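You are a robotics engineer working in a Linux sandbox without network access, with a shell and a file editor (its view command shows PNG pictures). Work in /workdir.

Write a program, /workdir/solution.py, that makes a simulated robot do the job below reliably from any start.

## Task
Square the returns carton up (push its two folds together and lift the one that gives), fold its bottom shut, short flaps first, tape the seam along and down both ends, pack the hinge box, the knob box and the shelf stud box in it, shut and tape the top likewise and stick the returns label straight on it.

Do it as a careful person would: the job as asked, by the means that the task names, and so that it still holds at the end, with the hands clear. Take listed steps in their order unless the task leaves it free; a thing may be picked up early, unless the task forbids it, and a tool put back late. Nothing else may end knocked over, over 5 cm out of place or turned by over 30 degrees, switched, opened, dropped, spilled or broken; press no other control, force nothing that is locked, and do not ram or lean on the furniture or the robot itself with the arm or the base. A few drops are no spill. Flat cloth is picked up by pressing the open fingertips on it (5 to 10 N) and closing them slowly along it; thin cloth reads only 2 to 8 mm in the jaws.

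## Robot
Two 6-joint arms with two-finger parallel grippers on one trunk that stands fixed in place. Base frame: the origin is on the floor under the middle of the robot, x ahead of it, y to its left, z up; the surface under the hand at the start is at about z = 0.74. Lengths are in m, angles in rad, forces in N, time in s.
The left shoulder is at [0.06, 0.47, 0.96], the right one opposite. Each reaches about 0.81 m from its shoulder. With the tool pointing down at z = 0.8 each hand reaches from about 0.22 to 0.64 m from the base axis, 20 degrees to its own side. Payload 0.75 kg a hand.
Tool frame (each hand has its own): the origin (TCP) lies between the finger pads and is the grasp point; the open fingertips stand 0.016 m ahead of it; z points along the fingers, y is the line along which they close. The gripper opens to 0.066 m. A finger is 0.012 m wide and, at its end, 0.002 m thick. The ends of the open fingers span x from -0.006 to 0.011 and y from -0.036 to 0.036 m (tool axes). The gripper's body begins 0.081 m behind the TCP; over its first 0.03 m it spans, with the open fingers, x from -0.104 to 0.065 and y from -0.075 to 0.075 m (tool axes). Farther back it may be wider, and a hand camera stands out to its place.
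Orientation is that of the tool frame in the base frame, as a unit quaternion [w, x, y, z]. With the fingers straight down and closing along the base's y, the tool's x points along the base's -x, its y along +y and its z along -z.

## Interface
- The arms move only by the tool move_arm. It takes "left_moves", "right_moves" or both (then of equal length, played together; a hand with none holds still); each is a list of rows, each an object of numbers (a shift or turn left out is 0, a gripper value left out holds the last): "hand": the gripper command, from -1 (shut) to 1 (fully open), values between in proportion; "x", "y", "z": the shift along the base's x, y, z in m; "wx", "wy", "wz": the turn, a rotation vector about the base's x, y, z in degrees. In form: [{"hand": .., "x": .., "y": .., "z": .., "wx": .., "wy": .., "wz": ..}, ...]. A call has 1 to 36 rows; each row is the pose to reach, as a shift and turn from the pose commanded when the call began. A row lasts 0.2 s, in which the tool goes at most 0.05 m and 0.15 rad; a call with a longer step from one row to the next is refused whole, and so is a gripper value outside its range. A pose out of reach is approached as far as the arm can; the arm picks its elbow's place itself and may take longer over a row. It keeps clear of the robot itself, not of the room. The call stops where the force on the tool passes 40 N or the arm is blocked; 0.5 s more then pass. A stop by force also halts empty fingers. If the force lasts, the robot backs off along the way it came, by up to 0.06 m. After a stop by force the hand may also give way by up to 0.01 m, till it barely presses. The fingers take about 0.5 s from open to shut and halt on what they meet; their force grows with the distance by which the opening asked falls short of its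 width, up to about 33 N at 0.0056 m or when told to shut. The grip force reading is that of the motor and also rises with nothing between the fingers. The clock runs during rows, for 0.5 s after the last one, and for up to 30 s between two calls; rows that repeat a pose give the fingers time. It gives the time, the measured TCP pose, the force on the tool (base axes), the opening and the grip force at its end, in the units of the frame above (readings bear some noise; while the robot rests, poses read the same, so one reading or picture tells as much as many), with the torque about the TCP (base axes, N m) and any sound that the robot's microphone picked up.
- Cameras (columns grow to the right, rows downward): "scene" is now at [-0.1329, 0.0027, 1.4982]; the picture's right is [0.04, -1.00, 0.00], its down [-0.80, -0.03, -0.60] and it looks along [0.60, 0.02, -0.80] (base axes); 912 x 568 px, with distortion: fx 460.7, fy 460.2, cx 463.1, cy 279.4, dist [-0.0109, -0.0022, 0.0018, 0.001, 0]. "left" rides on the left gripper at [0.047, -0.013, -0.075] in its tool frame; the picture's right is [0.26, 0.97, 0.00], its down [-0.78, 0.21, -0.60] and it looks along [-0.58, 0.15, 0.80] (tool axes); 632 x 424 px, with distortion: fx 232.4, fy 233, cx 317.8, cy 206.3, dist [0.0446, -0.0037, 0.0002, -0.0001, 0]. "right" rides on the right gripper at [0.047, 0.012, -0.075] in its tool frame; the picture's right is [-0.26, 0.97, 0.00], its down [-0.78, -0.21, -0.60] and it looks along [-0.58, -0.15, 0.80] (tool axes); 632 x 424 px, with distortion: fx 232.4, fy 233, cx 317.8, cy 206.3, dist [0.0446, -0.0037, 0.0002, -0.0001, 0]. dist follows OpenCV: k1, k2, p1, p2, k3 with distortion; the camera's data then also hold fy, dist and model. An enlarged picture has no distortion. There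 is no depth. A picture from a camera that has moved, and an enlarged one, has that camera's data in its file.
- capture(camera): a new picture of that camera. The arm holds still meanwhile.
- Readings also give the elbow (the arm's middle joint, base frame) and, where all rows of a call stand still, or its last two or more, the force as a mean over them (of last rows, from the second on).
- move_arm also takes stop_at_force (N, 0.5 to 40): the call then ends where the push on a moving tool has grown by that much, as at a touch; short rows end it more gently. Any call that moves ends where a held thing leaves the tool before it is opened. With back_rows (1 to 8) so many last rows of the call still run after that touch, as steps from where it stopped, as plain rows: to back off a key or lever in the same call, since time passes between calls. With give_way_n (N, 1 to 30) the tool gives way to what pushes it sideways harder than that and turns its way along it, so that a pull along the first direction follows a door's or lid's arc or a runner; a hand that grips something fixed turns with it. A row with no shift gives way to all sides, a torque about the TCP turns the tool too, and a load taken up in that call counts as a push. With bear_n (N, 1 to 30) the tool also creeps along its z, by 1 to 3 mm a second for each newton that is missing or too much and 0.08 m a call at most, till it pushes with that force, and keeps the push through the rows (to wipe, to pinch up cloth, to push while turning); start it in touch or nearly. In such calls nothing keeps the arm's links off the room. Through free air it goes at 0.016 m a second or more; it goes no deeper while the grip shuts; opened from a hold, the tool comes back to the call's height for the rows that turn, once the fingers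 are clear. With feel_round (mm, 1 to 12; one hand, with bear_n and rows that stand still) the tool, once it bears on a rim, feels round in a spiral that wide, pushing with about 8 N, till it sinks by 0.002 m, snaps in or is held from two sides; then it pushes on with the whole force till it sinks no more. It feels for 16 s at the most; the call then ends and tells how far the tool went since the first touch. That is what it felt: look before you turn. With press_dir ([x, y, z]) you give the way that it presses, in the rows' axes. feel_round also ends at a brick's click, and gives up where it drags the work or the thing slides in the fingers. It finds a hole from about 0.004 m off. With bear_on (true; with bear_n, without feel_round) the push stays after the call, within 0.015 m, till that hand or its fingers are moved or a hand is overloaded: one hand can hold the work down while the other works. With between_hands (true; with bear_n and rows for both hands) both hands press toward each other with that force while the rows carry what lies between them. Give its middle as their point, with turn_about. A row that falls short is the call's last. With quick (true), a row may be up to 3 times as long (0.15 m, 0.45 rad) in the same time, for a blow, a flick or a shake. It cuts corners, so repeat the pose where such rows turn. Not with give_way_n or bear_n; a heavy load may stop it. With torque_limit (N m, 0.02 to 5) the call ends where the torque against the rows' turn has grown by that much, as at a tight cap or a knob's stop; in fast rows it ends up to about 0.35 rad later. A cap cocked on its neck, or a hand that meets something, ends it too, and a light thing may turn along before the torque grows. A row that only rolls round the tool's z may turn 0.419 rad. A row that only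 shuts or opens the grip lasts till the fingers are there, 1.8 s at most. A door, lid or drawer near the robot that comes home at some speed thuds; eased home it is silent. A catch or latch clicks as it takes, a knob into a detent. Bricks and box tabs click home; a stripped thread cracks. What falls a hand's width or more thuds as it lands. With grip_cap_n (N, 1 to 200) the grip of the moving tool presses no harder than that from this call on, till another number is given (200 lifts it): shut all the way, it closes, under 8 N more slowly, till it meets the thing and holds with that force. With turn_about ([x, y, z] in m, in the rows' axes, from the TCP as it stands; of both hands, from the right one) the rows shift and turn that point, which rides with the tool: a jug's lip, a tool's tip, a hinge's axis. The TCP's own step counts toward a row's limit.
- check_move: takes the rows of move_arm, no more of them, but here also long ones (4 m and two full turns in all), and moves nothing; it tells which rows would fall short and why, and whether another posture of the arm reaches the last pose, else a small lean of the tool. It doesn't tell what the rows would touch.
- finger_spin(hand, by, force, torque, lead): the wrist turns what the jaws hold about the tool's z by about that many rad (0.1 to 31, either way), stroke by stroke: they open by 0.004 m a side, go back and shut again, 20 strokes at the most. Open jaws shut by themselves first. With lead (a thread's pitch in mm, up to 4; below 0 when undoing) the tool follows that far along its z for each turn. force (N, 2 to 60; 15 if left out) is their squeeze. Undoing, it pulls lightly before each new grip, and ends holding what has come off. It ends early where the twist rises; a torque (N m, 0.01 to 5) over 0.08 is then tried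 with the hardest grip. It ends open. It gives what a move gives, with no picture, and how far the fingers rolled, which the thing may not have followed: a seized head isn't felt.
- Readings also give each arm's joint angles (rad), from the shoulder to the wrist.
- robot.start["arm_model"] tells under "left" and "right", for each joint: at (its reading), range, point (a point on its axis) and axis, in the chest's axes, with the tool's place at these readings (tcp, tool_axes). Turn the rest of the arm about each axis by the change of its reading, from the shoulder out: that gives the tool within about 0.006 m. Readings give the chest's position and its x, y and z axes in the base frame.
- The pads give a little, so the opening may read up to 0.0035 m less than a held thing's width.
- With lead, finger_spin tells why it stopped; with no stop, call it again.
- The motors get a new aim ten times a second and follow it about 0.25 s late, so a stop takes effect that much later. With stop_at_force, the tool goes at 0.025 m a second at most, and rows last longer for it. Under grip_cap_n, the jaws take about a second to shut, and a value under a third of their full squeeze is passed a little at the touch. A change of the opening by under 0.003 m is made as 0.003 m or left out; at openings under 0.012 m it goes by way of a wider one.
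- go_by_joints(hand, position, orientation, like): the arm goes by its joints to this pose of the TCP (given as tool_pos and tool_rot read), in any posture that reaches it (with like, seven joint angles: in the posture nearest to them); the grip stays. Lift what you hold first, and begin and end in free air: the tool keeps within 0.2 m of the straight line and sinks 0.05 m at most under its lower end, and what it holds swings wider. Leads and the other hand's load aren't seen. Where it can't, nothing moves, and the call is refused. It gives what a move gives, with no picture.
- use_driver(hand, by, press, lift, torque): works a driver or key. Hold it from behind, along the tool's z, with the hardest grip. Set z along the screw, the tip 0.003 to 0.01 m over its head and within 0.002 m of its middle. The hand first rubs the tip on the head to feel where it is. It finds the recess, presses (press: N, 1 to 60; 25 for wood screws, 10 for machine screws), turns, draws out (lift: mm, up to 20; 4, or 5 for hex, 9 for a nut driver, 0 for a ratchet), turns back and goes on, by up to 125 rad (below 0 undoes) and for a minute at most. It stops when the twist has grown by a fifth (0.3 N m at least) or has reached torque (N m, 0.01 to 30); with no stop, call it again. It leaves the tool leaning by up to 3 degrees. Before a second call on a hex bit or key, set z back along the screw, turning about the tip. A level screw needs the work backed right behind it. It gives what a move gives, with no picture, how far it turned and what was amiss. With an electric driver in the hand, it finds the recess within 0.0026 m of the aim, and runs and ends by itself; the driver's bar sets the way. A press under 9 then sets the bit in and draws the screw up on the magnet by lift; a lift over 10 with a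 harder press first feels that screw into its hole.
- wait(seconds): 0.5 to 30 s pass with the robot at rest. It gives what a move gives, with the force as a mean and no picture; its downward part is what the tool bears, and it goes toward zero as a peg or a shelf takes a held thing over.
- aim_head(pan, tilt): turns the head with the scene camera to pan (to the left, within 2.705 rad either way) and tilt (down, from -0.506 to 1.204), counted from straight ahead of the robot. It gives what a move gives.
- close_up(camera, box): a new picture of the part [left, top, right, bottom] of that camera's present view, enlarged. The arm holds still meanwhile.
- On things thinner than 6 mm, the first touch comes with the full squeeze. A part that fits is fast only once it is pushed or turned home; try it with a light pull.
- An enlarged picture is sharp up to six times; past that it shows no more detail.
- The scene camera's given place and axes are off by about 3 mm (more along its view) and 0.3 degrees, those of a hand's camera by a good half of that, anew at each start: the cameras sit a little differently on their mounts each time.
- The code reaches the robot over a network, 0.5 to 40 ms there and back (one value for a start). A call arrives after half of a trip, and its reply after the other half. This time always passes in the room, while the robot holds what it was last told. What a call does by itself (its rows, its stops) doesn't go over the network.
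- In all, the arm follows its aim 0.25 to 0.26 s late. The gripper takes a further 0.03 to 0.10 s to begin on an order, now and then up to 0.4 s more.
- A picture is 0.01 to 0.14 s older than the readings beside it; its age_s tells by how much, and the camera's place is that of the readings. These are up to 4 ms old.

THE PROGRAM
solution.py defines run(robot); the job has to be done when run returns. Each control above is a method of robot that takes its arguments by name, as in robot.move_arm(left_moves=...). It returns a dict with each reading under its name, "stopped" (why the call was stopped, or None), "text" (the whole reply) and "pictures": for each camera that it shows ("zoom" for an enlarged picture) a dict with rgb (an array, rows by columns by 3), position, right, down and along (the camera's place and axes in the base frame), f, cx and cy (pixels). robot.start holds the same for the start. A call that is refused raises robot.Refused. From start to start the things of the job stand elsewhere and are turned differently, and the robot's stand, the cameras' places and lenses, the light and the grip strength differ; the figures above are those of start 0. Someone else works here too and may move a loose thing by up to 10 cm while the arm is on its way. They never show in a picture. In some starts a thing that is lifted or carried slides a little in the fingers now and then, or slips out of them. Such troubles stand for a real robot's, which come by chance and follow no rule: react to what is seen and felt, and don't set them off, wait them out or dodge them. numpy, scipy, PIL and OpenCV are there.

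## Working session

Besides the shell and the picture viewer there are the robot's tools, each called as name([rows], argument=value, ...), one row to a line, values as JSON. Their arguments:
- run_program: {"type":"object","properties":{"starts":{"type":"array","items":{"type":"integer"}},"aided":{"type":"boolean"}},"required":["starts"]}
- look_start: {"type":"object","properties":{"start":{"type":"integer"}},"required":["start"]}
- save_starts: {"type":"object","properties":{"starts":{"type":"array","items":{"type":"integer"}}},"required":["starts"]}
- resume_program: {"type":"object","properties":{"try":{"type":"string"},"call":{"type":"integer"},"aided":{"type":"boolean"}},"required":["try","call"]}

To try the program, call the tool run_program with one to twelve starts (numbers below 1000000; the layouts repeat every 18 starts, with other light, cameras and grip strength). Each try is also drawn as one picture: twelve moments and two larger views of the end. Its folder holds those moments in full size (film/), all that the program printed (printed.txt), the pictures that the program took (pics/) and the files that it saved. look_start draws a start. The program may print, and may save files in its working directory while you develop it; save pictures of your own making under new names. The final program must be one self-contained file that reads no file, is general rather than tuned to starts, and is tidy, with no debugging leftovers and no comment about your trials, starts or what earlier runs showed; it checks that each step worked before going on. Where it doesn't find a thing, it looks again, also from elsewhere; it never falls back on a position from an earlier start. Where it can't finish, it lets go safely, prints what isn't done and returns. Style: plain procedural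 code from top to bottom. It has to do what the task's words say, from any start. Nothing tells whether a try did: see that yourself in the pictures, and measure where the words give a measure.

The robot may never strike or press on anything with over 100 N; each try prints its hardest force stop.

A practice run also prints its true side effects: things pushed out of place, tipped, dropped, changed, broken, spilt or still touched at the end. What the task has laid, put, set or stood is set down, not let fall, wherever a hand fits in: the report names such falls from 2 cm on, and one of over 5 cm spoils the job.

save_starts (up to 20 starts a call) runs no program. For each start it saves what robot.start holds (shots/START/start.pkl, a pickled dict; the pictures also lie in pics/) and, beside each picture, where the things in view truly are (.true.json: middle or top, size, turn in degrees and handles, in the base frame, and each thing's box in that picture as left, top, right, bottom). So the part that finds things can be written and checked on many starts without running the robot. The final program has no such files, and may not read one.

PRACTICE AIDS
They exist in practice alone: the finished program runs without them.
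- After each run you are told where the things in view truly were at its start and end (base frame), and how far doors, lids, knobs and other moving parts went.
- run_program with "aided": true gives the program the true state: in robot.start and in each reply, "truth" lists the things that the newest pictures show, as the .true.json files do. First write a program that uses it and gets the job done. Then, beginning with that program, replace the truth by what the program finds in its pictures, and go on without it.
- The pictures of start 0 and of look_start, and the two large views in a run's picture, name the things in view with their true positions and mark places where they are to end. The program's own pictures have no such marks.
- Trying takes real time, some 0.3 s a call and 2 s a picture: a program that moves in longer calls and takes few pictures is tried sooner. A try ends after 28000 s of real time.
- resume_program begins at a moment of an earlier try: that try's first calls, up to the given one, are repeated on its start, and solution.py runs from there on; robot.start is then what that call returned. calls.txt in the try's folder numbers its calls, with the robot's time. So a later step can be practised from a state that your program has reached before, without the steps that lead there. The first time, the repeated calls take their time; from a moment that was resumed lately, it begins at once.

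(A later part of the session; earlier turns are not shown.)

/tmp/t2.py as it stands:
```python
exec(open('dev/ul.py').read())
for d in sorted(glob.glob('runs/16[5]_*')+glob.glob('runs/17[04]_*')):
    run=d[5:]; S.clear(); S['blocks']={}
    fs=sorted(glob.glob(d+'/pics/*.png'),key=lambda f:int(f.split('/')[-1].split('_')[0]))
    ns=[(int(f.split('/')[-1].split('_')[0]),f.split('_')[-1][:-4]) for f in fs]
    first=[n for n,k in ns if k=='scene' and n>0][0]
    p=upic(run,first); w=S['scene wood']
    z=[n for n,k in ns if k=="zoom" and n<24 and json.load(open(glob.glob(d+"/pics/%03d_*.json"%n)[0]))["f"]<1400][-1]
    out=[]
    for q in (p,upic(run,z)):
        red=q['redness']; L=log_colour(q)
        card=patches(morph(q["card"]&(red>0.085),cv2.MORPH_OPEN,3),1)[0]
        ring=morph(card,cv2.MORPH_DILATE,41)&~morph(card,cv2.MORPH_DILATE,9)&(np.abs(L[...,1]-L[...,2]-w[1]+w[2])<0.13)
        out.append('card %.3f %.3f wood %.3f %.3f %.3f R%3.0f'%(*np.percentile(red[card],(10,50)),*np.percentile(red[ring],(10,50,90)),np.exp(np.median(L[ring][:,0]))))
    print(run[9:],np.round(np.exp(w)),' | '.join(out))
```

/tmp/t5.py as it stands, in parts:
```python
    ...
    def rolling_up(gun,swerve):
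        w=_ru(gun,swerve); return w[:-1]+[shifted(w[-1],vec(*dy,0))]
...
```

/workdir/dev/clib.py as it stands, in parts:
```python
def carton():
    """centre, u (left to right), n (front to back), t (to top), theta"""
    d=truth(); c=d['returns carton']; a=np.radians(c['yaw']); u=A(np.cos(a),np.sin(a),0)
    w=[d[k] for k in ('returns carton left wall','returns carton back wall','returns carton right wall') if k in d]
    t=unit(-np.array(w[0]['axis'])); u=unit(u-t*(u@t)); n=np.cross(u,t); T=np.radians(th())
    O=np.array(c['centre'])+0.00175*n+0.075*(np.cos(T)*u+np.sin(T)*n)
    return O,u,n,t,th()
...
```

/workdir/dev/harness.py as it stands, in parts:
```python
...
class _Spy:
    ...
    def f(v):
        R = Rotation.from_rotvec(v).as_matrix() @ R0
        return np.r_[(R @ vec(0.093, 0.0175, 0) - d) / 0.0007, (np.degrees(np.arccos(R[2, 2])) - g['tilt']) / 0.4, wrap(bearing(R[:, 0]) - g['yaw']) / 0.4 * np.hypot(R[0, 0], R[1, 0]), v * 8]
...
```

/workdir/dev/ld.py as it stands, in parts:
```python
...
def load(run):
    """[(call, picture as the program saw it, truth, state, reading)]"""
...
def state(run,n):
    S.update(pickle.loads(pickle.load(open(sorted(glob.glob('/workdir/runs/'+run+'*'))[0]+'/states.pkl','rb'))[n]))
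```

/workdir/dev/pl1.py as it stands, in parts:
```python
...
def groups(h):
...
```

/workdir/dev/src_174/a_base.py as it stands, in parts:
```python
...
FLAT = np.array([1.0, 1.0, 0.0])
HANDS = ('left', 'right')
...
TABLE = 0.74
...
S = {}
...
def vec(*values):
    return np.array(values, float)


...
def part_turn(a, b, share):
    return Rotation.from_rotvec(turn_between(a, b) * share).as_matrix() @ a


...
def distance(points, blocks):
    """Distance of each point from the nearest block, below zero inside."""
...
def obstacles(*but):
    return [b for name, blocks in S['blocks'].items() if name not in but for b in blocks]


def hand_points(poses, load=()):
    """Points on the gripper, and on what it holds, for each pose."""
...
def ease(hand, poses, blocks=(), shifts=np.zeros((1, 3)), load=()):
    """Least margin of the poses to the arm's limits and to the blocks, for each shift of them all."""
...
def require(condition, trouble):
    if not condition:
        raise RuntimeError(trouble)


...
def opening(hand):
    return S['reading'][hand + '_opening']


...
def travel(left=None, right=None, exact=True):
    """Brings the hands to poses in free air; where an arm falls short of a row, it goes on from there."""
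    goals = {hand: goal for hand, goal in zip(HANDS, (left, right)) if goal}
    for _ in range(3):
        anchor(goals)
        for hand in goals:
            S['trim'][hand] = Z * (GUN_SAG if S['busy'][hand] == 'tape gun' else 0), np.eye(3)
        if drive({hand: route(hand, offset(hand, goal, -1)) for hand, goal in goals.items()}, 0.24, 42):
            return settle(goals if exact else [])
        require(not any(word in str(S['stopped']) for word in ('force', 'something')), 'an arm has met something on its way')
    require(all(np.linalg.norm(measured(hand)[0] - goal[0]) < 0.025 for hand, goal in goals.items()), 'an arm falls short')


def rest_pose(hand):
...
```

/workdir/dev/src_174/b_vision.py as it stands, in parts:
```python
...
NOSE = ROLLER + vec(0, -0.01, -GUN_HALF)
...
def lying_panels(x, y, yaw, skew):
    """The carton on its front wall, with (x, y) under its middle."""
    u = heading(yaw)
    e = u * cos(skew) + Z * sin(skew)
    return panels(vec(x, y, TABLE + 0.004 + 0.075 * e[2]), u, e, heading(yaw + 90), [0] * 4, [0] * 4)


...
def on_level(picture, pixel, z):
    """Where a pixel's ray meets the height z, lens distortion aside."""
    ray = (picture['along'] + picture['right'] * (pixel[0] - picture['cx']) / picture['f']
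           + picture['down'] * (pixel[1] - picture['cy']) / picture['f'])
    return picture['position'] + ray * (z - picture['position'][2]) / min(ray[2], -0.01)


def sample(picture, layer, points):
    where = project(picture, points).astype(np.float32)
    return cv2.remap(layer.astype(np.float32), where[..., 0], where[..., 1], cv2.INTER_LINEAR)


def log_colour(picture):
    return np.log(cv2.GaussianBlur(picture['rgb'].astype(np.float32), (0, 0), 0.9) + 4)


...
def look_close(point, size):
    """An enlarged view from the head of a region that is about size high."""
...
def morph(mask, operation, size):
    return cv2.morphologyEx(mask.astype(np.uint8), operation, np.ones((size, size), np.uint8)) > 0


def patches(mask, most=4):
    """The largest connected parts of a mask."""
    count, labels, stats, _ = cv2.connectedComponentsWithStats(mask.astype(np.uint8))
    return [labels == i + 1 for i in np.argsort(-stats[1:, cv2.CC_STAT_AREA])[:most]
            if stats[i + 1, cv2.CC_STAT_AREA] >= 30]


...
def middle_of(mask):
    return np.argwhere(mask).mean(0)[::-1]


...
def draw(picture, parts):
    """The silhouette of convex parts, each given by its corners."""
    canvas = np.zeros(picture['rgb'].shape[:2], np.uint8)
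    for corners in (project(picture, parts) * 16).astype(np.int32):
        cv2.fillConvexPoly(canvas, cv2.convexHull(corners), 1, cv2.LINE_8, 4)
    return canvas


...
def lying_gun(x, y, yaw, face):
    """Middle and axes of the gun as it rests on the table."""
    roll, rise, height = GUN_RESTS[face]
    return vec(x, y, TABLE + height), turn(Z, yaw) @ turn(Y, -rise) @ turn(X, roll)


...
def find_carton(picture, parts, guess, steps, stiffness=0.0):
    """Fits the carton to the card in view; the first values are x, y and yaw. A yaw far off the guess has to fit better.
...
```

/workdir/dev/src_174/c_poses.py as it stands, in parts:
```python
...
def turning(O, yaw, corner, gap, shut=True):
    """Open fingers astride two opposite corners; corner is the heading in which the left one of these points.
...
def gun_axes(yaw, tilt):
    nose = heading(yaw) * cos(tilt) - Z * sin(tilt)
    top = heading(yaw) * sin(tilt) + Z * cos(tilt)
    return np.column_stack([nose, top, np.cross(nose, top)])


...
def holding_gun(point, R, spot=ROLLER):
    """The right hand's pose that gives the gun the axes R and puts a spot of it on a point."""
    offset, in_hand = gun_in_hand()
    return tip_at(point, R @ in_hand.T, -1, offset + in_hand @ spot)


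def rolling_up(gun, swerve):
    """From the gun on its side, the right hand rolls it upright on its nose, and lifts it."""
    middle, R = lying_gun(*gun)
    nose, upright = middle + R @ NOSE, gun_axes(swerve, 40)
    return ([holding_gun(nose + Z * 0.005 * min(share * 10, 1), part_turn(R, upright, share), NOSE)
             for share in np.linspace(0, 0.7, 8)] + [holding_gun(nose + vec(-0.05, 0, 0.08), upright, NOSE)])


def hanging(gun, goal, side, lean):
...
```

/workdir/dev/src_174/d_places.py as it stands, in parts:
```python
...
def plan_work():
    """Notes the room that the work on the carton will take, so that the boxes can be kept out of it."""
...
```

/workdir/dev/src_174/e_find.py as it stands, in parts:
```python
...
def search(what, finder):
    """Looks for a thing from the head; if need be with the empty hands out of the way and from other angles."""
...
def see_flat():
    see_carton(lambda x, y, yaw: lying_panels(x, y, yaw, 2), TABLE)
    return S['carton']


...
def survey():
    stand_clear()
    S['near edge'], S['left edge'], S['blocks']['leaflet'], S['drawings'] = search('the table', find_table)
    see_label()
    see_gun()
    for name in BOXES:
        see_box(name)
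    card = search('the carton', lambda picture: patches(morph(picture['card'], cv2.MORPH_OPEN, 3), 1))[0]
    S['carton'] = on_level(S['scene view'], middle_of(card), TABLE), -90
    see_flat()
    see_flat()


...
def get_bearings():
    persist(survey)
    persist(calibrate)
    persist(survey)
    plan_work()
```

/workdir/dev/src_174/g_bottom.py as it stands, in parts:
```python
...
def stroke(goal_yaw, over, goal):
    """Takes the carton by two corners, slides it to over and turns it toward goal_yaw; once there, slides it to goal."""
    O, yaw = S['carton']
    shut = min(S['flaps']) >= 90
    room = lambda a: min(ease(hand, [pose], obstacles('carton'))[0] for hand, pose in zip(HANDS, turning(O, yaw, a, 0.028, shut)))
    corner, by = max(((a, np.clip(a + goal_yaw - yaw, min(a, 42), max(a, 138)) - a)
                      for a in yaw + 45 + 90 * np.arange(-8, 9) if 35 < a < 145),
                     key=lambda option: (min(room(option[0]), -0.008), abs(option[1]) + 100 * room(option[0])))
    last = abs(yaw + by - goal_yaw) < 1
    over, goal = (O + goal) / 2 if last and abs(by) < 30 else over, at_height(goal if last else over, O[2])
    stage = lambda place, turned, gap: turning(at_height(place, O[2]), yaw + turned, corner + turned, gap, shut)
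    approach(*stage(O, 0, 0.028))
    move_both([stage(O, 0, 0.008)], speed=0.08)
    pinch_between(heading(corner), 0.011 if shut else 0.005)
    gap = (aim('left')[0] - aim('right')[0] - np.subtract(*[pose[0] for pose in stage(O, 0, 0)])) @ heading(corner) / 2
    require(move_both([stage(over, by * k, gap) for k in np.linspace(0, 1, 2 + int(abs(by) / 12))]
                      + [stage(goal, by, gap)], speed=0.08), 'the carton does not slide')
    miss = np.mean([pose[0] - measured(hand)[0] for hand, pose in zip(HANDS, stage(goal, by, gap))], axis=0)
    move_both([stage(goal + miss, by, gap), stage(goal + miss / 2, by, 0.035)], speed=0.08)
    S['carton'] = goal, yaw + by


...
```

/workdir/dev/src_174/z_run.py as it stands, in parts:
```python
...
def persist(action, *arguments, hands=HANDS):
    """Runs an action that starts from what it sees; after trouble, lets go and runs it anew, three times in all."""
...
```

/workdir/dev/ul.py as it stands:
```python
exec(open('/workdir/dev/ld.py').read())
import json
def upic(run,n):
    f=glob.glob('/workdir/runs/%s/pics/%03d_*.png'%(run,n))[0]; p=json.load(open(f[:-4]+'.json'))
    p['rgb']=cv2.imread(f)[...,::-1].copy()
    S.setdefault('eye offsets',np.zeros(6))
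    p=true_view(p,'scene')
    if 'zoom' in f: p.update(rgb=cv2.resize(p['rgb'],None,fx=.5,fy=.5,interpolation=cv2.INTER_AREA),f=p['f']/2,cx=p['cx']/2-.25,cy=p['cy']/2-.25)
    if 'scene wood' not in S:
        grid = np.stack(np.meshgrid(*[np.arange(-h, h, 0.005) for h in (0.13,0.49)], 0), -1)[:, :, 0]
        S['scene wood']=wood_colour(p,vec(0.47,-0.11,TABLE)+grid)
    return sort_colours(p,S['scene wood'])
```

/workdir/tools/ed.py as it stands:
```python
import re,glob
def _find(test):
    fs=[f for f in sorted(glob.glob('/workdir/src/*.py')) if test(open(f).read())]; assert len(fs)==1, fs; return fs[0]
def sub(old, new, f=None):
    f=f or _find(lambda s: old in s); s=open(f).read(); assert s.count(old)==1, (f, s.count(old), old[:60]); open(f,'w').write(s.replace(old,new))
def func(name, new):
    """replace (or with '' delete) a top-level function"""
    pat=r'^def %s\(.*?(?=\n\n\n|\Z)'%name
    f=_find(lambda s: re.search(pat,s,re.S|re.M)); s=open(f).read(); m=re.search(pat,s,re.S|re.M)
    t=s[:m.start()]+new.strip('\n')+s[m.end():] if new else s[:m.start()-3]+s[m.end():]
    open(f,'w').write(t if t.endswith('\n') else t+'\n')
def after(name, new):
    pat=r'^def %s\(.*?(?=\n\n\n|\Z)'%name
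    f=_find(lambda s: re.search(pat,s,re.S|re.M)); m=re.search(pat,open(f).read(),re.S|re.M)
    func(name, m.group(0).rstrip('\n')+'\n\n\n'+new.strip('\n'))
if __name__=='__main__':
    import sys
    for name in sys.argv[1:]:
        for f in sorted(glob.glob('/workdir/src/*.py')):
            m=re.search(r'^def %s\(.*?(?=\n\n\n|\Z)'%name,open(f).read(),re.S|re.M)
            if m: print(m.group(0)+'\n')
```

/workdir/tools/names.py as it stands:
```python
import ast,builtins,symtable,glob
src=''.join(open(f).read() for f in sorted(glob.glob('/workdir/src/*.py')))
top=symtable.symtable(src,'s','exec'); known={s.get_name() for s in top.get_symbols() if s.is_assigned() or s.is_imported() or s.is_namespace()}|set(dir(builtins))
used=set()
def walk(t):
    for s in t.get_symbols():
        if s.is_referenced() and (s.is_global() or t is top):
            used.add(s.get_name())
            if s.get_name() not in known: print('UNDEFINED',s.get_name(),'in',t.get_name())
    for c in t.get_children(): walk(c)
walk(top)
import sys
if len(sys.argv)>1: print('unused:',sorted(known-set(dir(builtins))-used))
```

```bash
cd /workdir && for f in $(grep -l "left hand): the held thing" runs/1[3-6]*/log.txt); do echo "== $f"; grep -B1 -A2 "left hand): the held thing" $f | cut -c1-110; done | head -70; python3 tools/ed.py grip
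```

```text
== runs/135_start12/log.txt
   hinge box #196 [ 0.361 -0.034] 90 err [-2. -2.] -0.1
   STOP #213 stopped in row 3 (left hand): the held thing left the tool; the commanded pose is now the measure
Trying again, because the hinge box has slipped
   hinge box #220 [ 0.355 -0.026] -88 err [-2. -2.] 0.3
--
   carton #877 [ 0.395 -0.048] 1.1 [-59. -50.  -1.  -1.] m0.97 err [-1. -1.] 0.1  th89.9 bt=-52 fb=90 ft=-59 l
   STOP #878 stopped in row 1 (left hand): the held thing left the tool; the commanded pose is now the measure
Trying again, because an arm was stopped on its way
   shelf stud box #885 [0.349 0.243] 58 err [-2. -1.] -1.7
--
   knob box #947 [0.432 0.339] 29 err [-2. -1.] -0.9
   STOP #960 stopped in row 3 (left hand): the held thing left the tool; the commanded pose is now the measure
Trying again, because the knob box has slipped
   knob box #967 [0.428 0.344] 34 err [-2. -1.] 0.4
== runs/138_start10/log.txt
   shelf stud box #788 [0.418 0.38 ] 59 err [ 4. -2.] -4.3
   STOP #802 stopped in row 3 (left hand): the held thing left the tool; the commanded pose is now the measure
Trying again, because the shelf stud box has slipped
   shelf stud box #809 [0.413 0.391] 62 err [ 4. -0.] -3.3
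== runs/138_start6/log.txt
   carton #702 [ 0.37 -0.01] 6.5 [-48. -23.  -0.   1.] m0.90 err [ 7. -2.] -1.5  th91.0 bb=90 bt=-64 fb=90 lb=
   STOP #703 stopped in row 1 (left hand): the held thing left the tool; the commanded pose is now the measure
Trying again, because an arm was stopped on its way
   hinge box #710 [0.45  0.285] -31 err [9. 2.] 0.2
== runs/142_start32/log.txt
   knob box #931 [0.314 0.276] -55 err [-1. -0.] 0.5
   STOP #945 stopped in row 3 (left hand): the held thing left the tool; the commanded pose is now the measure
Trying again, because the knob box has slipped
   knob box #952 [0.31 0.28] -54 err [-1. -0.] 0.2
== runs/142_start8/log.txt
   carton #748 [ 0.372 -0.036] 8.6 [-58. -54.   2.   0.] m0.96 err [ 5. -0.] 0.6  th89.2 bb=90 bt=-65 fb=90 ft
   STOP #749 stopped in row 1 (left hand): the held thing left the tool; the commanded pose is now the measure
Trying again, because the shelf stud box has slipped
   shelf stud box #771 [0.286 0.206] -88 err [ 4. -1.] 1.5
== runs/147_start12/log.txt
   knob box #942 [0.433 0.339] 30 err [-1. -0.] -0.1
   STOP #954 stopped in row 3 (left hand): the held thing left the tool; the commanded pose is now the measure
Trying again, because the knob box has slipped
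   knob box #961 [0.425 0.346] 31 err [-2. -0.] 0.3
== runs/147_start3/log.txt
MARK 1398 arrange t=1563 real=1926 O[0.415 0.019 0.792] y160.0 t[-0. -0.  1.] th87.4 bb=90 bt=90 ft=90 lb=90 l
   STOP #1405 stopped in row 7 (left hand): the held thing left the tool; the commanded pose is now the measur
MARK 1408 take_label t=1581 real=1941 O[0.415 0.019 0.792] y160.0 t[-0. -0.  1.] th87.4 bb=90 bt=90 fb=90 ft=9
   carton #1409 [0.421 0.021] -20.2 [] m0.95 err [6. 2.] -0.2  th87.4 bb=90 bt=90 fb=90 ft=90 lt=93 rb=90 rt=9
== runs/147_start34/log.txt
      box-tip [-6.  4.  2.] 2
   STOP #145 stopped in row 4 (left hand): the held thing left the tool; the commanded pose is now the measure
Trying again, because the shelf stud box has slipped
   shelf stud box #161 [0.427 0.152] -66 err [ 3. -4.] -0.4
== runs/147_start40/log.txt
      box-tip [-9. -1. 13.] 1
   STOP #133 stopped in row 1 (left hand): the held thing left the tool; the commanded pose is now the measure
Trying again, because the shelf stud box has slipped
   shelf stud box #145 [0.483 0.286] 50 err [-2. -0.] -1.1
== runs/147_start43/log.txt
Stopped, because I cannot find the carton. Not done: packing the boxes, folding its top shut, taping its top, 
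   STOP #1052 stopped in row 3 (left hand): the held thing left the tool; the commanded pose is now the measur
== runs/150_start48/log.txt
   carton #878 [ 0.38  -0.056] 2.4 [-63. -44.   5.   0.] m0.92 err [-1.  0.] 1.4  th87.4 bt=-59 fb=90 ft=-64 l
   STOP #879 stopped in row 1 (left hand): the held thing left the tool; the commanded pose is now the measure
Trying again, because the shelf stud box has slipped
   shelf stud box #902 [0.369 0.238] -63 err [ 2. -0.] -0.9
--
   carton #980 [ 0.286 -0.06 ] 2.5 [ 12.  -0.  -0. -28.] m0.92 err [-30.  -4.] 1.5  th87.4 bb=90 bt=-59 lb=90 
   STOP #981 stopped in row 10 (left hand): the held thing left the tool; the commanded pose is now the measur
Trying again, because the knob box has slipped
   MOVED #997 shelf stud box [-18.   4.   3.] -2 hand 0.16
== runs/150_start62/log.txt
   knob box #86 [0.473 0.045] 7 err [ 6. -3.] 0.5
def grip(hands, command, squeeze=200):
    return move(**{hand: [aim(hand, grip=command)] * 5 for hand in hands}, grip_cap_n=squeeze)
```

```bash
cd /workdir && sed -i 's/\["f"\]<1400\]\[-1\]/["f"]<1500][-1]/; s/n<24 and/n<62 and/' /tmp/t2.py && python3 /tmp/t2.py | tail -27
```

```text
117 [212. 179. 134.] card 0.088 0.094 wood -0.008 0.016 0.029 R208 | card 0.091 0.098 wood 0.006 0.017 0.028 R194
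118 [199. 170. 125.] card 0.087 0.091 wood -0.005 0.013 0.086 R199 | card 0.087 0.092 wood 0.001 0.010 0.032 R195
120 [178. 152. 114.] card 0.096 0.108 wood 0.001 0.018 0.054 R156 | card 0.101 0.111 wood 0.005 0.024 0.053 R145
119 [228. 187. 138.] card 0.088 0.093 wood -0.058 0.014 0.083 R230 | card 0.090 0.096 wood -0.042 0.011 0.028 R226
121 [255. 215. 165.] card 0.090 0.096 wood -0.052 0.009 0.027 R255 | card 0.100 0.107 wood 0.007 0.017 0.026 R229
122 [179. 149. 104.] card 0.095 0.103 wood -0.004 0.007 0.035 R179 | card 0.096 0.104 wood -0.003 0.013 0.038 R166
123 [190. 148. 104.] card 0.100 0.110 wood 0.005 0.017 0.037 R196 | card 0.103 0.111 wood 0.005 0.015 0.029 R190
124 [204. 169. 121.] card 0.123 0.230 wood -0.005 0.007 0.075 R188 | card 0.143 0.265 wood -0.001 0.012 0.081 R166
125 [229. 184. 127.] card 0.089 0.095 wood -0.001 0.017 0.045 R228 | card 0.092 0.099 wood 0.010 0.021 0.052 R207
126 [177. 148. 106.] card 0.098 0.106 wood 0.004 0.013 0.080 R176 | card 0.105 0.113 wood 0.005 0.016 0.138 R161
127 [163. 139.  97.] card 0.094 0.103 wood -0.014 0.000 0.029 R165 | card 0.091 0.099 wood -0.009 0.013 0.038 R146
128 [208. 180. 133.] card 0.087 0.091 wood -0.004 0.015 0.032 R211 | card 0.087 0.092 wood 0.001 0.013 0.026 R207
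129 [225. 191. 142.] card 0.086 0.088 wood -0.035 0.082 0.087 R224 | card 0.086 0.088 wood 0.079 0.085 0.089 R211
130 [192. 159. 117.] card 0.097 0.103 wood 0.007 0.018 0.604 R188 | card 0.103 0.109 wood 0.007 0.018 0.058 R179
131 [258. 219. 165.] card 0.123 0.132 wood -0.074 -0.004 0.069 R258 | card 0.124 0.131 wood 0.036 0.053 0.070 R238
132 [172. 142.  99.] card 0.107 0.117 wood 0.010 0.020 0.039 R179 | card 0.108 0.117 wood 0.012 0.028 0.049 R158
133 [249. 228. 179.] card 0.135 0.147 wood 0.001 0.047 0.096 R238 | card 0.130 0.146 wood 0.006 0.059 0.086 R228
134 [194. 156. 113.] card 0.097 0.108 wood 0.000 0.010 0.031 R198 | card 0.103 0.111 wood 0.002 0.011 0.033 R186
135 [200. 168. 121.] card 0.093 0.102 wood 0.003 0.014 0.028 R201 | card 0.104 0.114 wood 0.007 0.020 0.038 R170
136 [209. 172. 127.] card 0.087 0.090 wood -0.022 0.005 0.028 R216 | card 0.087 0.090 wood -0.008 0.009 0.025 R209
137 [210. 166. 117.] card 0.089 0.094 wood 0.002 0.011 0.040 R212 | card 0.098 0.103 wood 0.003 0.011 0.032 R195
138 [229. 193. 139.] card 0.087 0.091 wood -0.000 0.016 0.057 R206 | card 0.089 0.094 wood 0.003 0.014 0.037 R197
139 [210. 178. 135.] card 0.092 0.098 wood -0.002 0.010 0.023 R211 | card 0.101 0.109 wood 0.001 0.014 0.029 R184
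140 [192. 161. 120.] card 0.086 0.089 wood -0.004 0.014 0.081 R191 | card 0.089 0.094 wood -0.004 0.010 0.026 R183
141 [217. 187. 152.] card 0.087 0.091 wood -0.006 0.014 0.031 R211 | card 0.088 0.092 wood 0.001 0.013 0.029 R203
142 [186. 159. 116.] card 0.086 0.091 wood 0.007 0.081 0.091 R175 | card 0.087 0.091 wood -0.003 0.007 0.081 R184
143 [226. 195. 143.] card 0.094 0.101 wood -0.008 0.018 0.038 R212 | card 0.093 0.099 wood 0.010 0.024 0.050 R207
```

```bash
cd /workdir && python3 tools/ed.py see_flat face start_up find_tape; cat > /tmp/t7.py <<'P'
exec(open('dev/ul.py').read())
flat={}
for d in sorted(glob.glob('runs/1[56]*_start*')):
    try: m=re.search(r'get_bearings.*O\[ *(\S+) +(\S+) .*\] y(\S+)',open(d+'/log.txt').read())
    except Exception: continue
    if m: flat[int(d.split('start')[1])%18]=[float(x) for x in m.groups()]
rows=[];done=set()
for d in sorted(glob.glob('runs/1[4567]*_start*')):
    run=d[5:]; st=int(run.split('start')[1]); S.clear(); S['blocks']={}
    if st in done or st%18 not in flat: continue
    ns=sorted((int(f.split('/')[-1].split('_')[0]),f.split('_')[-1][:-4]) for f in glob.glob(d+'/pics/*.png'))
    try:
        first=[n for n,k in ns if k=='scene' and 0<n<6][0]
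        z=[n for n,k in ns if k=="zoom" and n<19 and json.load(open(glob.glob(d+"/pics/%03d_*.json"%n)[0]))["f"]<1500][-1]
    except IndexError: continue
    done.add(st)
    p=upic(run,first); w=S['scene wood']; q=upic(run,z)
    m=draw(q,lying_panels(*flat[st%18],2))>0; L=log_colour(q)
    card=morph(m,cv2.MORPH_ERODE,11)&~q['dark']
    ring=morph(m,cv2.MORPH_DILATE,61)&~morph(m,cv2.MORPH_DILATE,15)&(q['wood']|q['card'])
    grid = np.stack(np.meshgrid(*[np.arange(-h, h, 0.005) for h in (0.13,0.49)], 0), -1)[:, :, 0]+vec(0.47,-0.11,TABLE)
    seen = sample(p, log_colour(p), grid).reshape(-1, 3); seen = seen[(seen[:, 0] > seen[:, 2]) & (seen.min(1) > 2)]
    br=seen[seen.mean(1) >= np.median(seen.mean(1))]; rg=br[:,0]-br[:,1]-w[0]+w[1]
    rows.append([st,np.exp(w[0]),*np.percentile(q['redness'][card],(10,50)),*np.percentile(q['redness'][ring],(50,85)),*np.percentile(rg,(50,70,85))])
A=np.array(rows); print(len(A)); print(A[np.argsort(A[:,3])][list(range(6))+list(range(-8,0))])
print(np.median(A,0))
for k in (None,6,7,8):
    r=A[:,k] if k else 0
    print(k,'card',np.percentile(A[:,3]-r,(0,5,50,95,100)),'wood85',np.percentile(A[:,5]-r,(0,5,50,95,100)))
print('ring',np.percentile(A[:,3]-A[:,4],(0,5,50,95,100)),np.percentile(A[:,5]-A[:,4],(0,5,50,95,100)))
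P
python3 /tmp/t7.py
```

```text
def see_flat():
    see_carton(lambda x, y, yaw: lying_panels(x, y, yaw, 2), TABLE)
    return S['carton']

def face(pan, tilt=0.9):
    if S.get('gaze') != (pan, tilt):
        call('aim_head', pan=pan, tilt=tilt)
        S['gaze'] = pan, tilt
    return look()

def start_up(robot):
    S.update(robot=robot, reading=robot.start, load={hand: () for hand in HANDS},
             busy={hand: None for hand in HANDS}, adrift={hand: False for hand in HANDS}, misses={'flap': 0, 'label': 0})
    S['gun in hand'], S['gun astray'], S['flaps'] = GUN_AS_TAKEN, False, (0, 0)
    S['eye offsets'], S['joint offsets'] = np.zeros(6), {hand: np.zeros(6) for hand in HANDS}
    S['command'] = {hand: as_read(hand)[:2] for hand in HANDS}
    S['trim'] = {hand: (np.zeros(3), np.eye(3)) for hand in HANDS}
    S['blocks'] = {'robot': [block((-0.1, 0), 0, 0.578, 1.4, 0.834)]
                   + [block(shoulder(hand), 0, 0.14, 0.14, 1.0) for hand in HANDS]}


def find_tape(picture, O, yaw):
    """The places along the seam that are seen to be bare, and whether tape runs down the near wall."""
    u, n = heading(yaw), heading(yaw + 90)

    def bare(point, run):
        points = np.array([[point + run * a + n * b for a in (-0.004, 0, 0.004)] for b in np.linspace(-0.018, 0.018, 10)])
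        tape, card = (sample(picture, mask, points).sum() for mask in (picture['orange'], picture['card'] & ~picture['orange']))
        return card > max(tape, 4)

    gaps = [along for along in SEAM_SPOTS if bare(lid(O) + u * along, u)]
    return gaps, not any(bare(lid(O) - u * HALF_LONG - Z * down, Z) for down in (0.016, 0.037))

37
[[136.    209.031   0.085   0.09    0.01    0.025   0.      0.007   0.014]
 [ 44.    198.552   0.086   0.091   0.008   0.022  -0.001   0.006   0.015]
 [ 47.    235.874   0.087   0.093   0.013   0.029   0.      0.007   0.014]
 [140.    192.104   0.088   0.093   0.01    0.031   0.      0.008   0.016]
 [138.    228.797   0.088   0.094   0.016   0.036  -0.      0.006   0.014]
 [ 31.    219.782   0.089   0.095   0.015   0.026   0.      0.006   0.012]
 [108.    212.41    0.104   0.111   0.019   0.042   0.003   0.008   0.014]
 [134.    193.898   0.105   0.111   0.011   0.029   0.002   0.007   0.013]
 [ 84.    237.153   0.106   0.112   0.039   0.055  -0.002   0.018   0.034]
 [ 13.    179.14    0.104   0.112   0.018   0.037   0.002   0.008   0.014]
 [ 45.    179.094   0.1     0.113   0.029   0.044   0.004   0.01    0.016]
 [126.    177.308   0.106   0.113   0.02    0.045   0.001   0.007   0.014]
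 [135.    200.03    0.104   0.114   0.024   0.039   0.005   0.011   0.016]
 [116.    192.18    0.108   0.116   0.023   0.042   0.003   0.009   0.015]]
[ 65.    198.552   0.098   0.106   0.018   0.036   0.001   0.007   0.015]
None card [0.09  0.093 0.106 0.113 0.116] wood85 [0.022 0.026 0.036 0.049 0.055]
6 card [0.09  0.093 0.104 0.112 0.113] wood85 [0.023 0.026 0.034 0.047 0.056]
7 card [0.083 0.085 0.097 0.105 0.107] wood85 [0.016 0.02  0.029 0.039 0.042]
8 card [0.076 0.078 0.089 0.098 0.101] wood85 [0.007 0.013 0.021 0.031 0.033]
ring [0.073 0.076 0.087 0.095 0.1  ] [0.011 0.012 0.019 0.026 0.029]
```

```bash
cd /workdir && python3 - <<'P'
s=open('/tmp/t7.py').read()
s=s.replace("""    try: m=re.search(r'get_bearings.*O\\[ *(\\S+) +(\\S+) .*\\] y(\\S+)',open(d+'/log.txt').read())
    except Exception: continue
    if m: flat[int(d.split('start')[1])%18]=[float(x) for x in m.groups()]""","""    try: state(d[5:],int(re.search(r'MARK (\\d+) get_bearings',open(d+'/log.txt').read())[1]))
    except Exception: continue
    flat[int(d.split('start')[1])%18]=[*S['carton'][0][:2],S['carton'][1]]""")
open('/tmp/t7.py','w').write(s)
P
python3 /tmp/t7.py
```

```text
86
[[124.    203.887   0.079   0.084   0.008   0.025  -0.004   0.003   0.01 ]
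 [ 34.    208.175   0.081   0.086   0.007   0.024  -0.005   0.002   0.008]
 [142.    185.813   0.08    0.089   0.006   0.027  -0.001   0.005   0.013]
 [136.    209.031   0.084   0.09    0.01    0.025   0.      0.007   0.014]
 [ 73.    203.154   0.084   0.09    0.004   0.022  -0.001   0.006   0.016]
 [ 44.    198.552   0.086   0.091   0.008   0.022  -0.001   0.006   0.015]
 [126.    177.308   0.105   0.113   0.019   0.043   0.001   0.007   0.014]
 [135.    200.03    0.105   0.114   0.024   0.039   0.005   0.011   0.016]
 [ 43.    242.565   0.11    0.115   0.041   0.054   0.003   0.017   0.024]
 [116.    192.18    0.108   0.116   0.024   0.043   0.003   0.009   0.015]
 [114.    183.09    0.11    0.117   0.026   0.049   0.007   0.018   0.039]
 [132.    172.068   0.11    0.118   0.033   0.054   0.008   0.018   0.036]
 [131.    257.919   0.126   0.131   0.056   0.073  -0.003   0.036   0.049]
 [133.    248.587   0.142   0.147   0.066   0.086   0.001   0.019   0.033]]
[ 67.    198.618   0.098   0.105   0.018   0.038   0.001   0.008   0.016]
None card [0.084 0.09  0.105 0.116 0.147] wood85 [0.021 0.025 0.038 0.054 0.086]
6 card [0.089 0.091 0.104 0.112 0.146] wood85 [0.021 0.027 0.037 0.051 0.086]
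7 card [0.082 0.084 0.097 0.104 0.128] wood85 [0.013 0.021 0.029 0.042 0.067]
8 card [0.069 0.074 0.088 0.098 0.114] wood85 [-0.001  0.007  0.021  0.032  0.054]
ring [0.073 0.076 0.086 0.095 0.1  ] [0.012 0.013 0.019 0.029 0.031]
```

```bash
cd /workdir && grep -n "\['wood'\]" src/*.py | cut -c1-220; python3 tools/ed.py calibrate plan_work | grep -n "carton"; PYTHONPATH=tools python3 - <<'P'
from ed import *
sub("""    card = search('the carton', lambda picture: patches(morph(picture['card'], cv2.MORPH_OPEN, 3), 1))[0]
    S['carton'] = on_level(S['scene view'], middle_of(card), TABLE), -90
    see_flat()
    see_flat()
""","")
after('survey','''def seek_carton():
    """Finds the flat carton. The wood round it sets the scale of redness, as glare makes the table paler elsewhere."""
    card = search('the carton', lambda picture: patches(morph(picture['card'], cv2.MORPH_OPEN, 3), 1))[0]
    card &= S['scene view']['redness'] >= np.median(S['scene view']['redness'][card])
    O = on_level(S['scene view'], middle_of(card), TABLE)
    picture = look_close(O, 0.46)
    x, y, yaw = find_carton(picture, lambda *values: lying_panels(*values, 2), (O[0], O[1], -90), (0.01, 0.01, 4))[0]
    shape = draw(picture, lying_panels(x, y, yaw, 2)) > 0
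    around = morph(shape, cv2.MORPH_DILATE, 61) & ~morph(shape, cv2.MORPH_DILATE, 15) & (picture['wood'] | picture['card'])
    require(around.any(), 'I cannot find the carton')
    S['scene wood'][0] += np.clip(np.median(picture['redness'][around]) - 0.018, -0.02, 0.08)
    S['carton'] = vec(x, y, TABLE), yaw
    see_flat()
''')
sub("""    persist(survey)
    plan_work()""","""    persist(survey)
    persist(seek_carton)
    plan_work()""")
sub("""    room = lambda a: min(ease(hand, [pose], obstacles('carton'))[0] for hand, pose in zip(HANDS, turning(O, yaw, a, 0.028, shut)))
""","""    blocks, there = obstacles('carton'), np.linalg.norm(over - O * FLAT) < 0.02
    room = lambda a: min(ease(hand, [pose], blocks)[0] for hand, pose in zip(HANDS, turning(O, yaw, a, 0.028, shut)))
    clear = lambda a: there or distance(hand_points(turning(O, yaw, a, 0.028, shut)), blocks).min() > 0.01
""")
sub("key=lambda option: (min(room(option[0]), -0.008), abs(option[1]) + 100 * room(option[0])))","key=lambda option: (min(room(option[0]), -0.008), clear(option[0]), abs(option[1]) + 100 * room(option[0])))")
func('rolling_up','''def rolling_up(gun, swerve):
    """From the gun on its side, the right hand rolls it upright on its nose, and lifts it toward the table's middle."""
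    middle, R = lying_gun(*gun)
    nose, upright = middle + R @ NOSE, gun_axes(swerve, 40)
    stages = [(Z * 0.005 * min(share * 10, 1), share) for share in np.linspace(0, 0.7, 8)]
    return [holding_gun(nose + shift, part_turn(R, upright, share), NOSE)
            for shift, share in stages + [(vec(-0.025, 0, 0.043), 0.85), (vec(-0.05, 0.1, 0.08), 1)]]
''')
sub("""        require(not any(word in str(S['stopped']) for word in ('force', 'something')), 'an arm has met something on its way')
""","""        require(not any(word in str(S['stopped']) for word in ('force', 'something')), 'an arm has met something on its way')
        for hand in goals:
            require(S['busy'][hand] in (None, 'label', 'seam') or opening(hand) > 0.008, 'the %s has slipped' % S['busy'][hand])
""")
P
grep -n "S\['busy'\]\[[^]]*\][^=]*= " src/*.py | cut -c1-170; grep -n "rolling_up\|gun_way" src/*.py | cut -c1-160
```

```text
src/b_vision.py:305:    paper, brown = morph(picture['white'] & top, cv2.MORPH_OPEN, 3), picture['card'] | picture['wood'] | picture['orange']
src/b_vision.py:340:    for faces, colour, head, hidden, least in (([1], 'blue', 'hub', False, 0.7), ([-1, 2, -2], 'orange', 'tape', ~picture['wood'], 0.72)):
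src/b_vision.py:404:    wood = patches(morph(sample(picture, picture['wood'] | picture['card'], grid) > 0.5, cv2.MORPH_OPEN, 5), 1)
src/b_vision.py:441:    layers = [(card, ~((picture['wood'] | picture['card']) & (red < 0.048) | picture['white'] & ~hull(card)), parts)]
33:    """Notes the room that the work on the carton will take, so that the boxes can be kept out of it."""
34:    blocks = obstacles('carton', *BOXES)
35:    here, yaw = S['carton']
src/f_boxes.py:43:    S['busy'][hand], S['taken at'] = name, aim(hand)
src/f_boxes.py:60:    S['busy'][hand], S['load'][hand] = None, ()
src/g_bottom.py:312:    S['busy']['left'] = 'seam'
src/h_tape.py:67:    S['busy']['right'] = 'hanging gun'
src/h_tape.py:75:    S['busy']['right'], S['load']['right'] = None, ()
src/h_tape.py:102:    S['busy']['right'], S['load']['right'], S['gun astray'] = 'tape gun', gun_load(), True
src/h_tape.py:115:        S['busy']['right'], S['load']['right'] = None, ()
src/i_tape.py:93:        S['busy']['left'] = None
src/i_tape.py:147:    S['busy']['left'] = 'seam'
src/k_label.py:30:    S['busy']['left'], S['load']['left'] = 'label', [vec(x, y * z, z) for x in (-0.04, 0.04) for y in (-0.2, 0.2) for z in (0.02, 0.11)]
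src/k_label.py:55:    S['busy']['left'], S['load']['left'] = None, ()
src/z_run.py:28:        S['busy'][hand], S['load'][hand] = None, ()
src/c_poses.py:159:def rolling_up(gun, swerve):
src/h_tape.py:5:def gun_way(gun):
src/h_tape.py:8:    ways = [rolling_up(gun, swerve + beyond) for swerve in (-30, -45, -15, -60, 0)]
src/h_tape.py:87:        if gun[3] != 1 or not same_lie(gun, S['gun home'], 0.03, 24) and gun_way(gun)[0] < 0:
src/h_tape.py:100:    way = gun_way(gun)[1]
src/h_tape.py:111:        way = gun_way(S['gun home'])[1]
```

```bash
cd /workdir && ./b.sh final && python3 tools/names.py u; wc -l solution.py; cat b.sh; ls src dev
```

```text
built final
unused: ['run']
2617 solution.py
#!/bin/bash
# b.sh [-r rundir call] 'plan code'  : dev build (src + harness);  b.sh final : the real program
cd /workdir
if [ "$1" = "final" ]; then cat src/*.py > solution.py; python3 -m py_compile solution.py && echo built final; exit; fi
python3 - "$@" <<'P'
import sys,pickle,base64,zlib,glob
a=sys.argv[1:]; B=0; ST=[]
while a and a[0]=='-r':
    st=pickle.load(open(sorted(glob.glob('runs/%s*'%a[1]))[0]+'/states.pkl','rb'))[int(a[2])]; d=pickle.loads(st); r=d['reading']
    d.setdefault('misses',{'flap':0,'label':0}); st=pickle.dumps(d)
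    if 'drawings' not in d:
        d['drawings']=pickle.load(open('dev/drawings.pkl','rb'))[int(a[1].split('start')[1])]; st=pickle.dumps(d)
    ST.append((int(a[2]),[float(v) for v in list(r['left_tool_pos'])+list(r['right_tool_pos'])+[r['t']/1000]],base64.b64encode(zlib.compress(st)).decode())); a=a[3:]
trace='get_bearings hang_gun tow_gun shift_box drag_flat push_folds stand_up make_square lay_short_flaps sink_short_flaps arrange fold_short fold_long take_gun put_gun_back tape_seam turn_over spread_flaps pack_box take_label stick_label'
src=''.join(open(f).read() for f in sorted(glob.glob('src/*.py')))
open('solution.py','w').write(src+'\n_BASE = %d; _STATE = %r; _PLAN = %r; _TRACE = %r\n'%(B,ST,a[0] if a else '',trace)+open('dev/harness.py').read())
P
python3 -c "exec(open('solution.py').read())" && python3 tools/names.py && echo built
dev:
boxone.py
boxsim.py
bx1.py
bx2.py
cc.pkl
cc1.py
cc2.py
cc3.pkl
cc3.py
cf1.py
cf2.py
cf3.npy
cf3.py
cf4.py
cf5.py
clib.py
dr.py
drawings.pkl
e1.py
e10.py
e11.py
e12.py
e13.py
e14.py
e15.py
e16.py
e17.py
e18.py
e19.py
e2.py
e20.py
e21.py
e22.py
e23.py
e24.py
e25.py
e26.py
e27.py
e28.py
e29.py
e3.py
e30.py
e31.py
e32.py
e33.py
e34.py
e35.py
e36.py
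e37.py
e38.py
e39.py
e4.py
e40.py
e41.py
e42.py
e43.py
e44.py
e45.py
e46.py
e5.py
e6.py
e7.py
e8.py
e9.py
ends.py
fd.py
final_165.py
final_170.py
final_174.py
fr1.py
fr2.py
fr3.py
g1.py
g2.py
g3.py
g4.py
g5.py
g6.py
ge1.py
ge2.py
ge3.py
glib.py
gs.py
gs2.py
gy.py
harness.py
harness_old.py
hc1.py
hc2.py
hc3.py
hc4.py
hc5.py
hc6.py
kin.py
lagbias.py
layouts.pkl
lb.pkl
lb1.py
lb2.py
lb3.pkl
lb3.py
lb4.py
lb5.py
lb6.py
ld.py
lib0.py
mklay.py
pl1.py
pl2.py
pl3.py
pl4.py
pl5.py
pl6.py
pv.py
rt1.py
rt2.py
rt3.py
s1.py
sg.pkl
sg1.py
sg2.pkl
sg2.py
sol105.py
src_099
src_107
src_114
src_135
src_138
src_140
src_147
src_148
src_150
src_156
src_157
src_161
src_164
src_170
src_174
su1.py
t.py
t1.py
tips.pkl
topstat.py
topstat2.py
topstat3.py
ul.py
up.py
vt1.py
vt2.py
vt3.py
w1.py
w2.py
wallstat.py
why.py
ws2.py
ws3.py
x1.py

src:
a_base.py
b_vision.py
c_poses.py
d_places.py
e_find.py
f_boxes.py
g_bottom.py
h_tape.py
i_tape.py
j_pack.py
k_label.py
z_run.py
```

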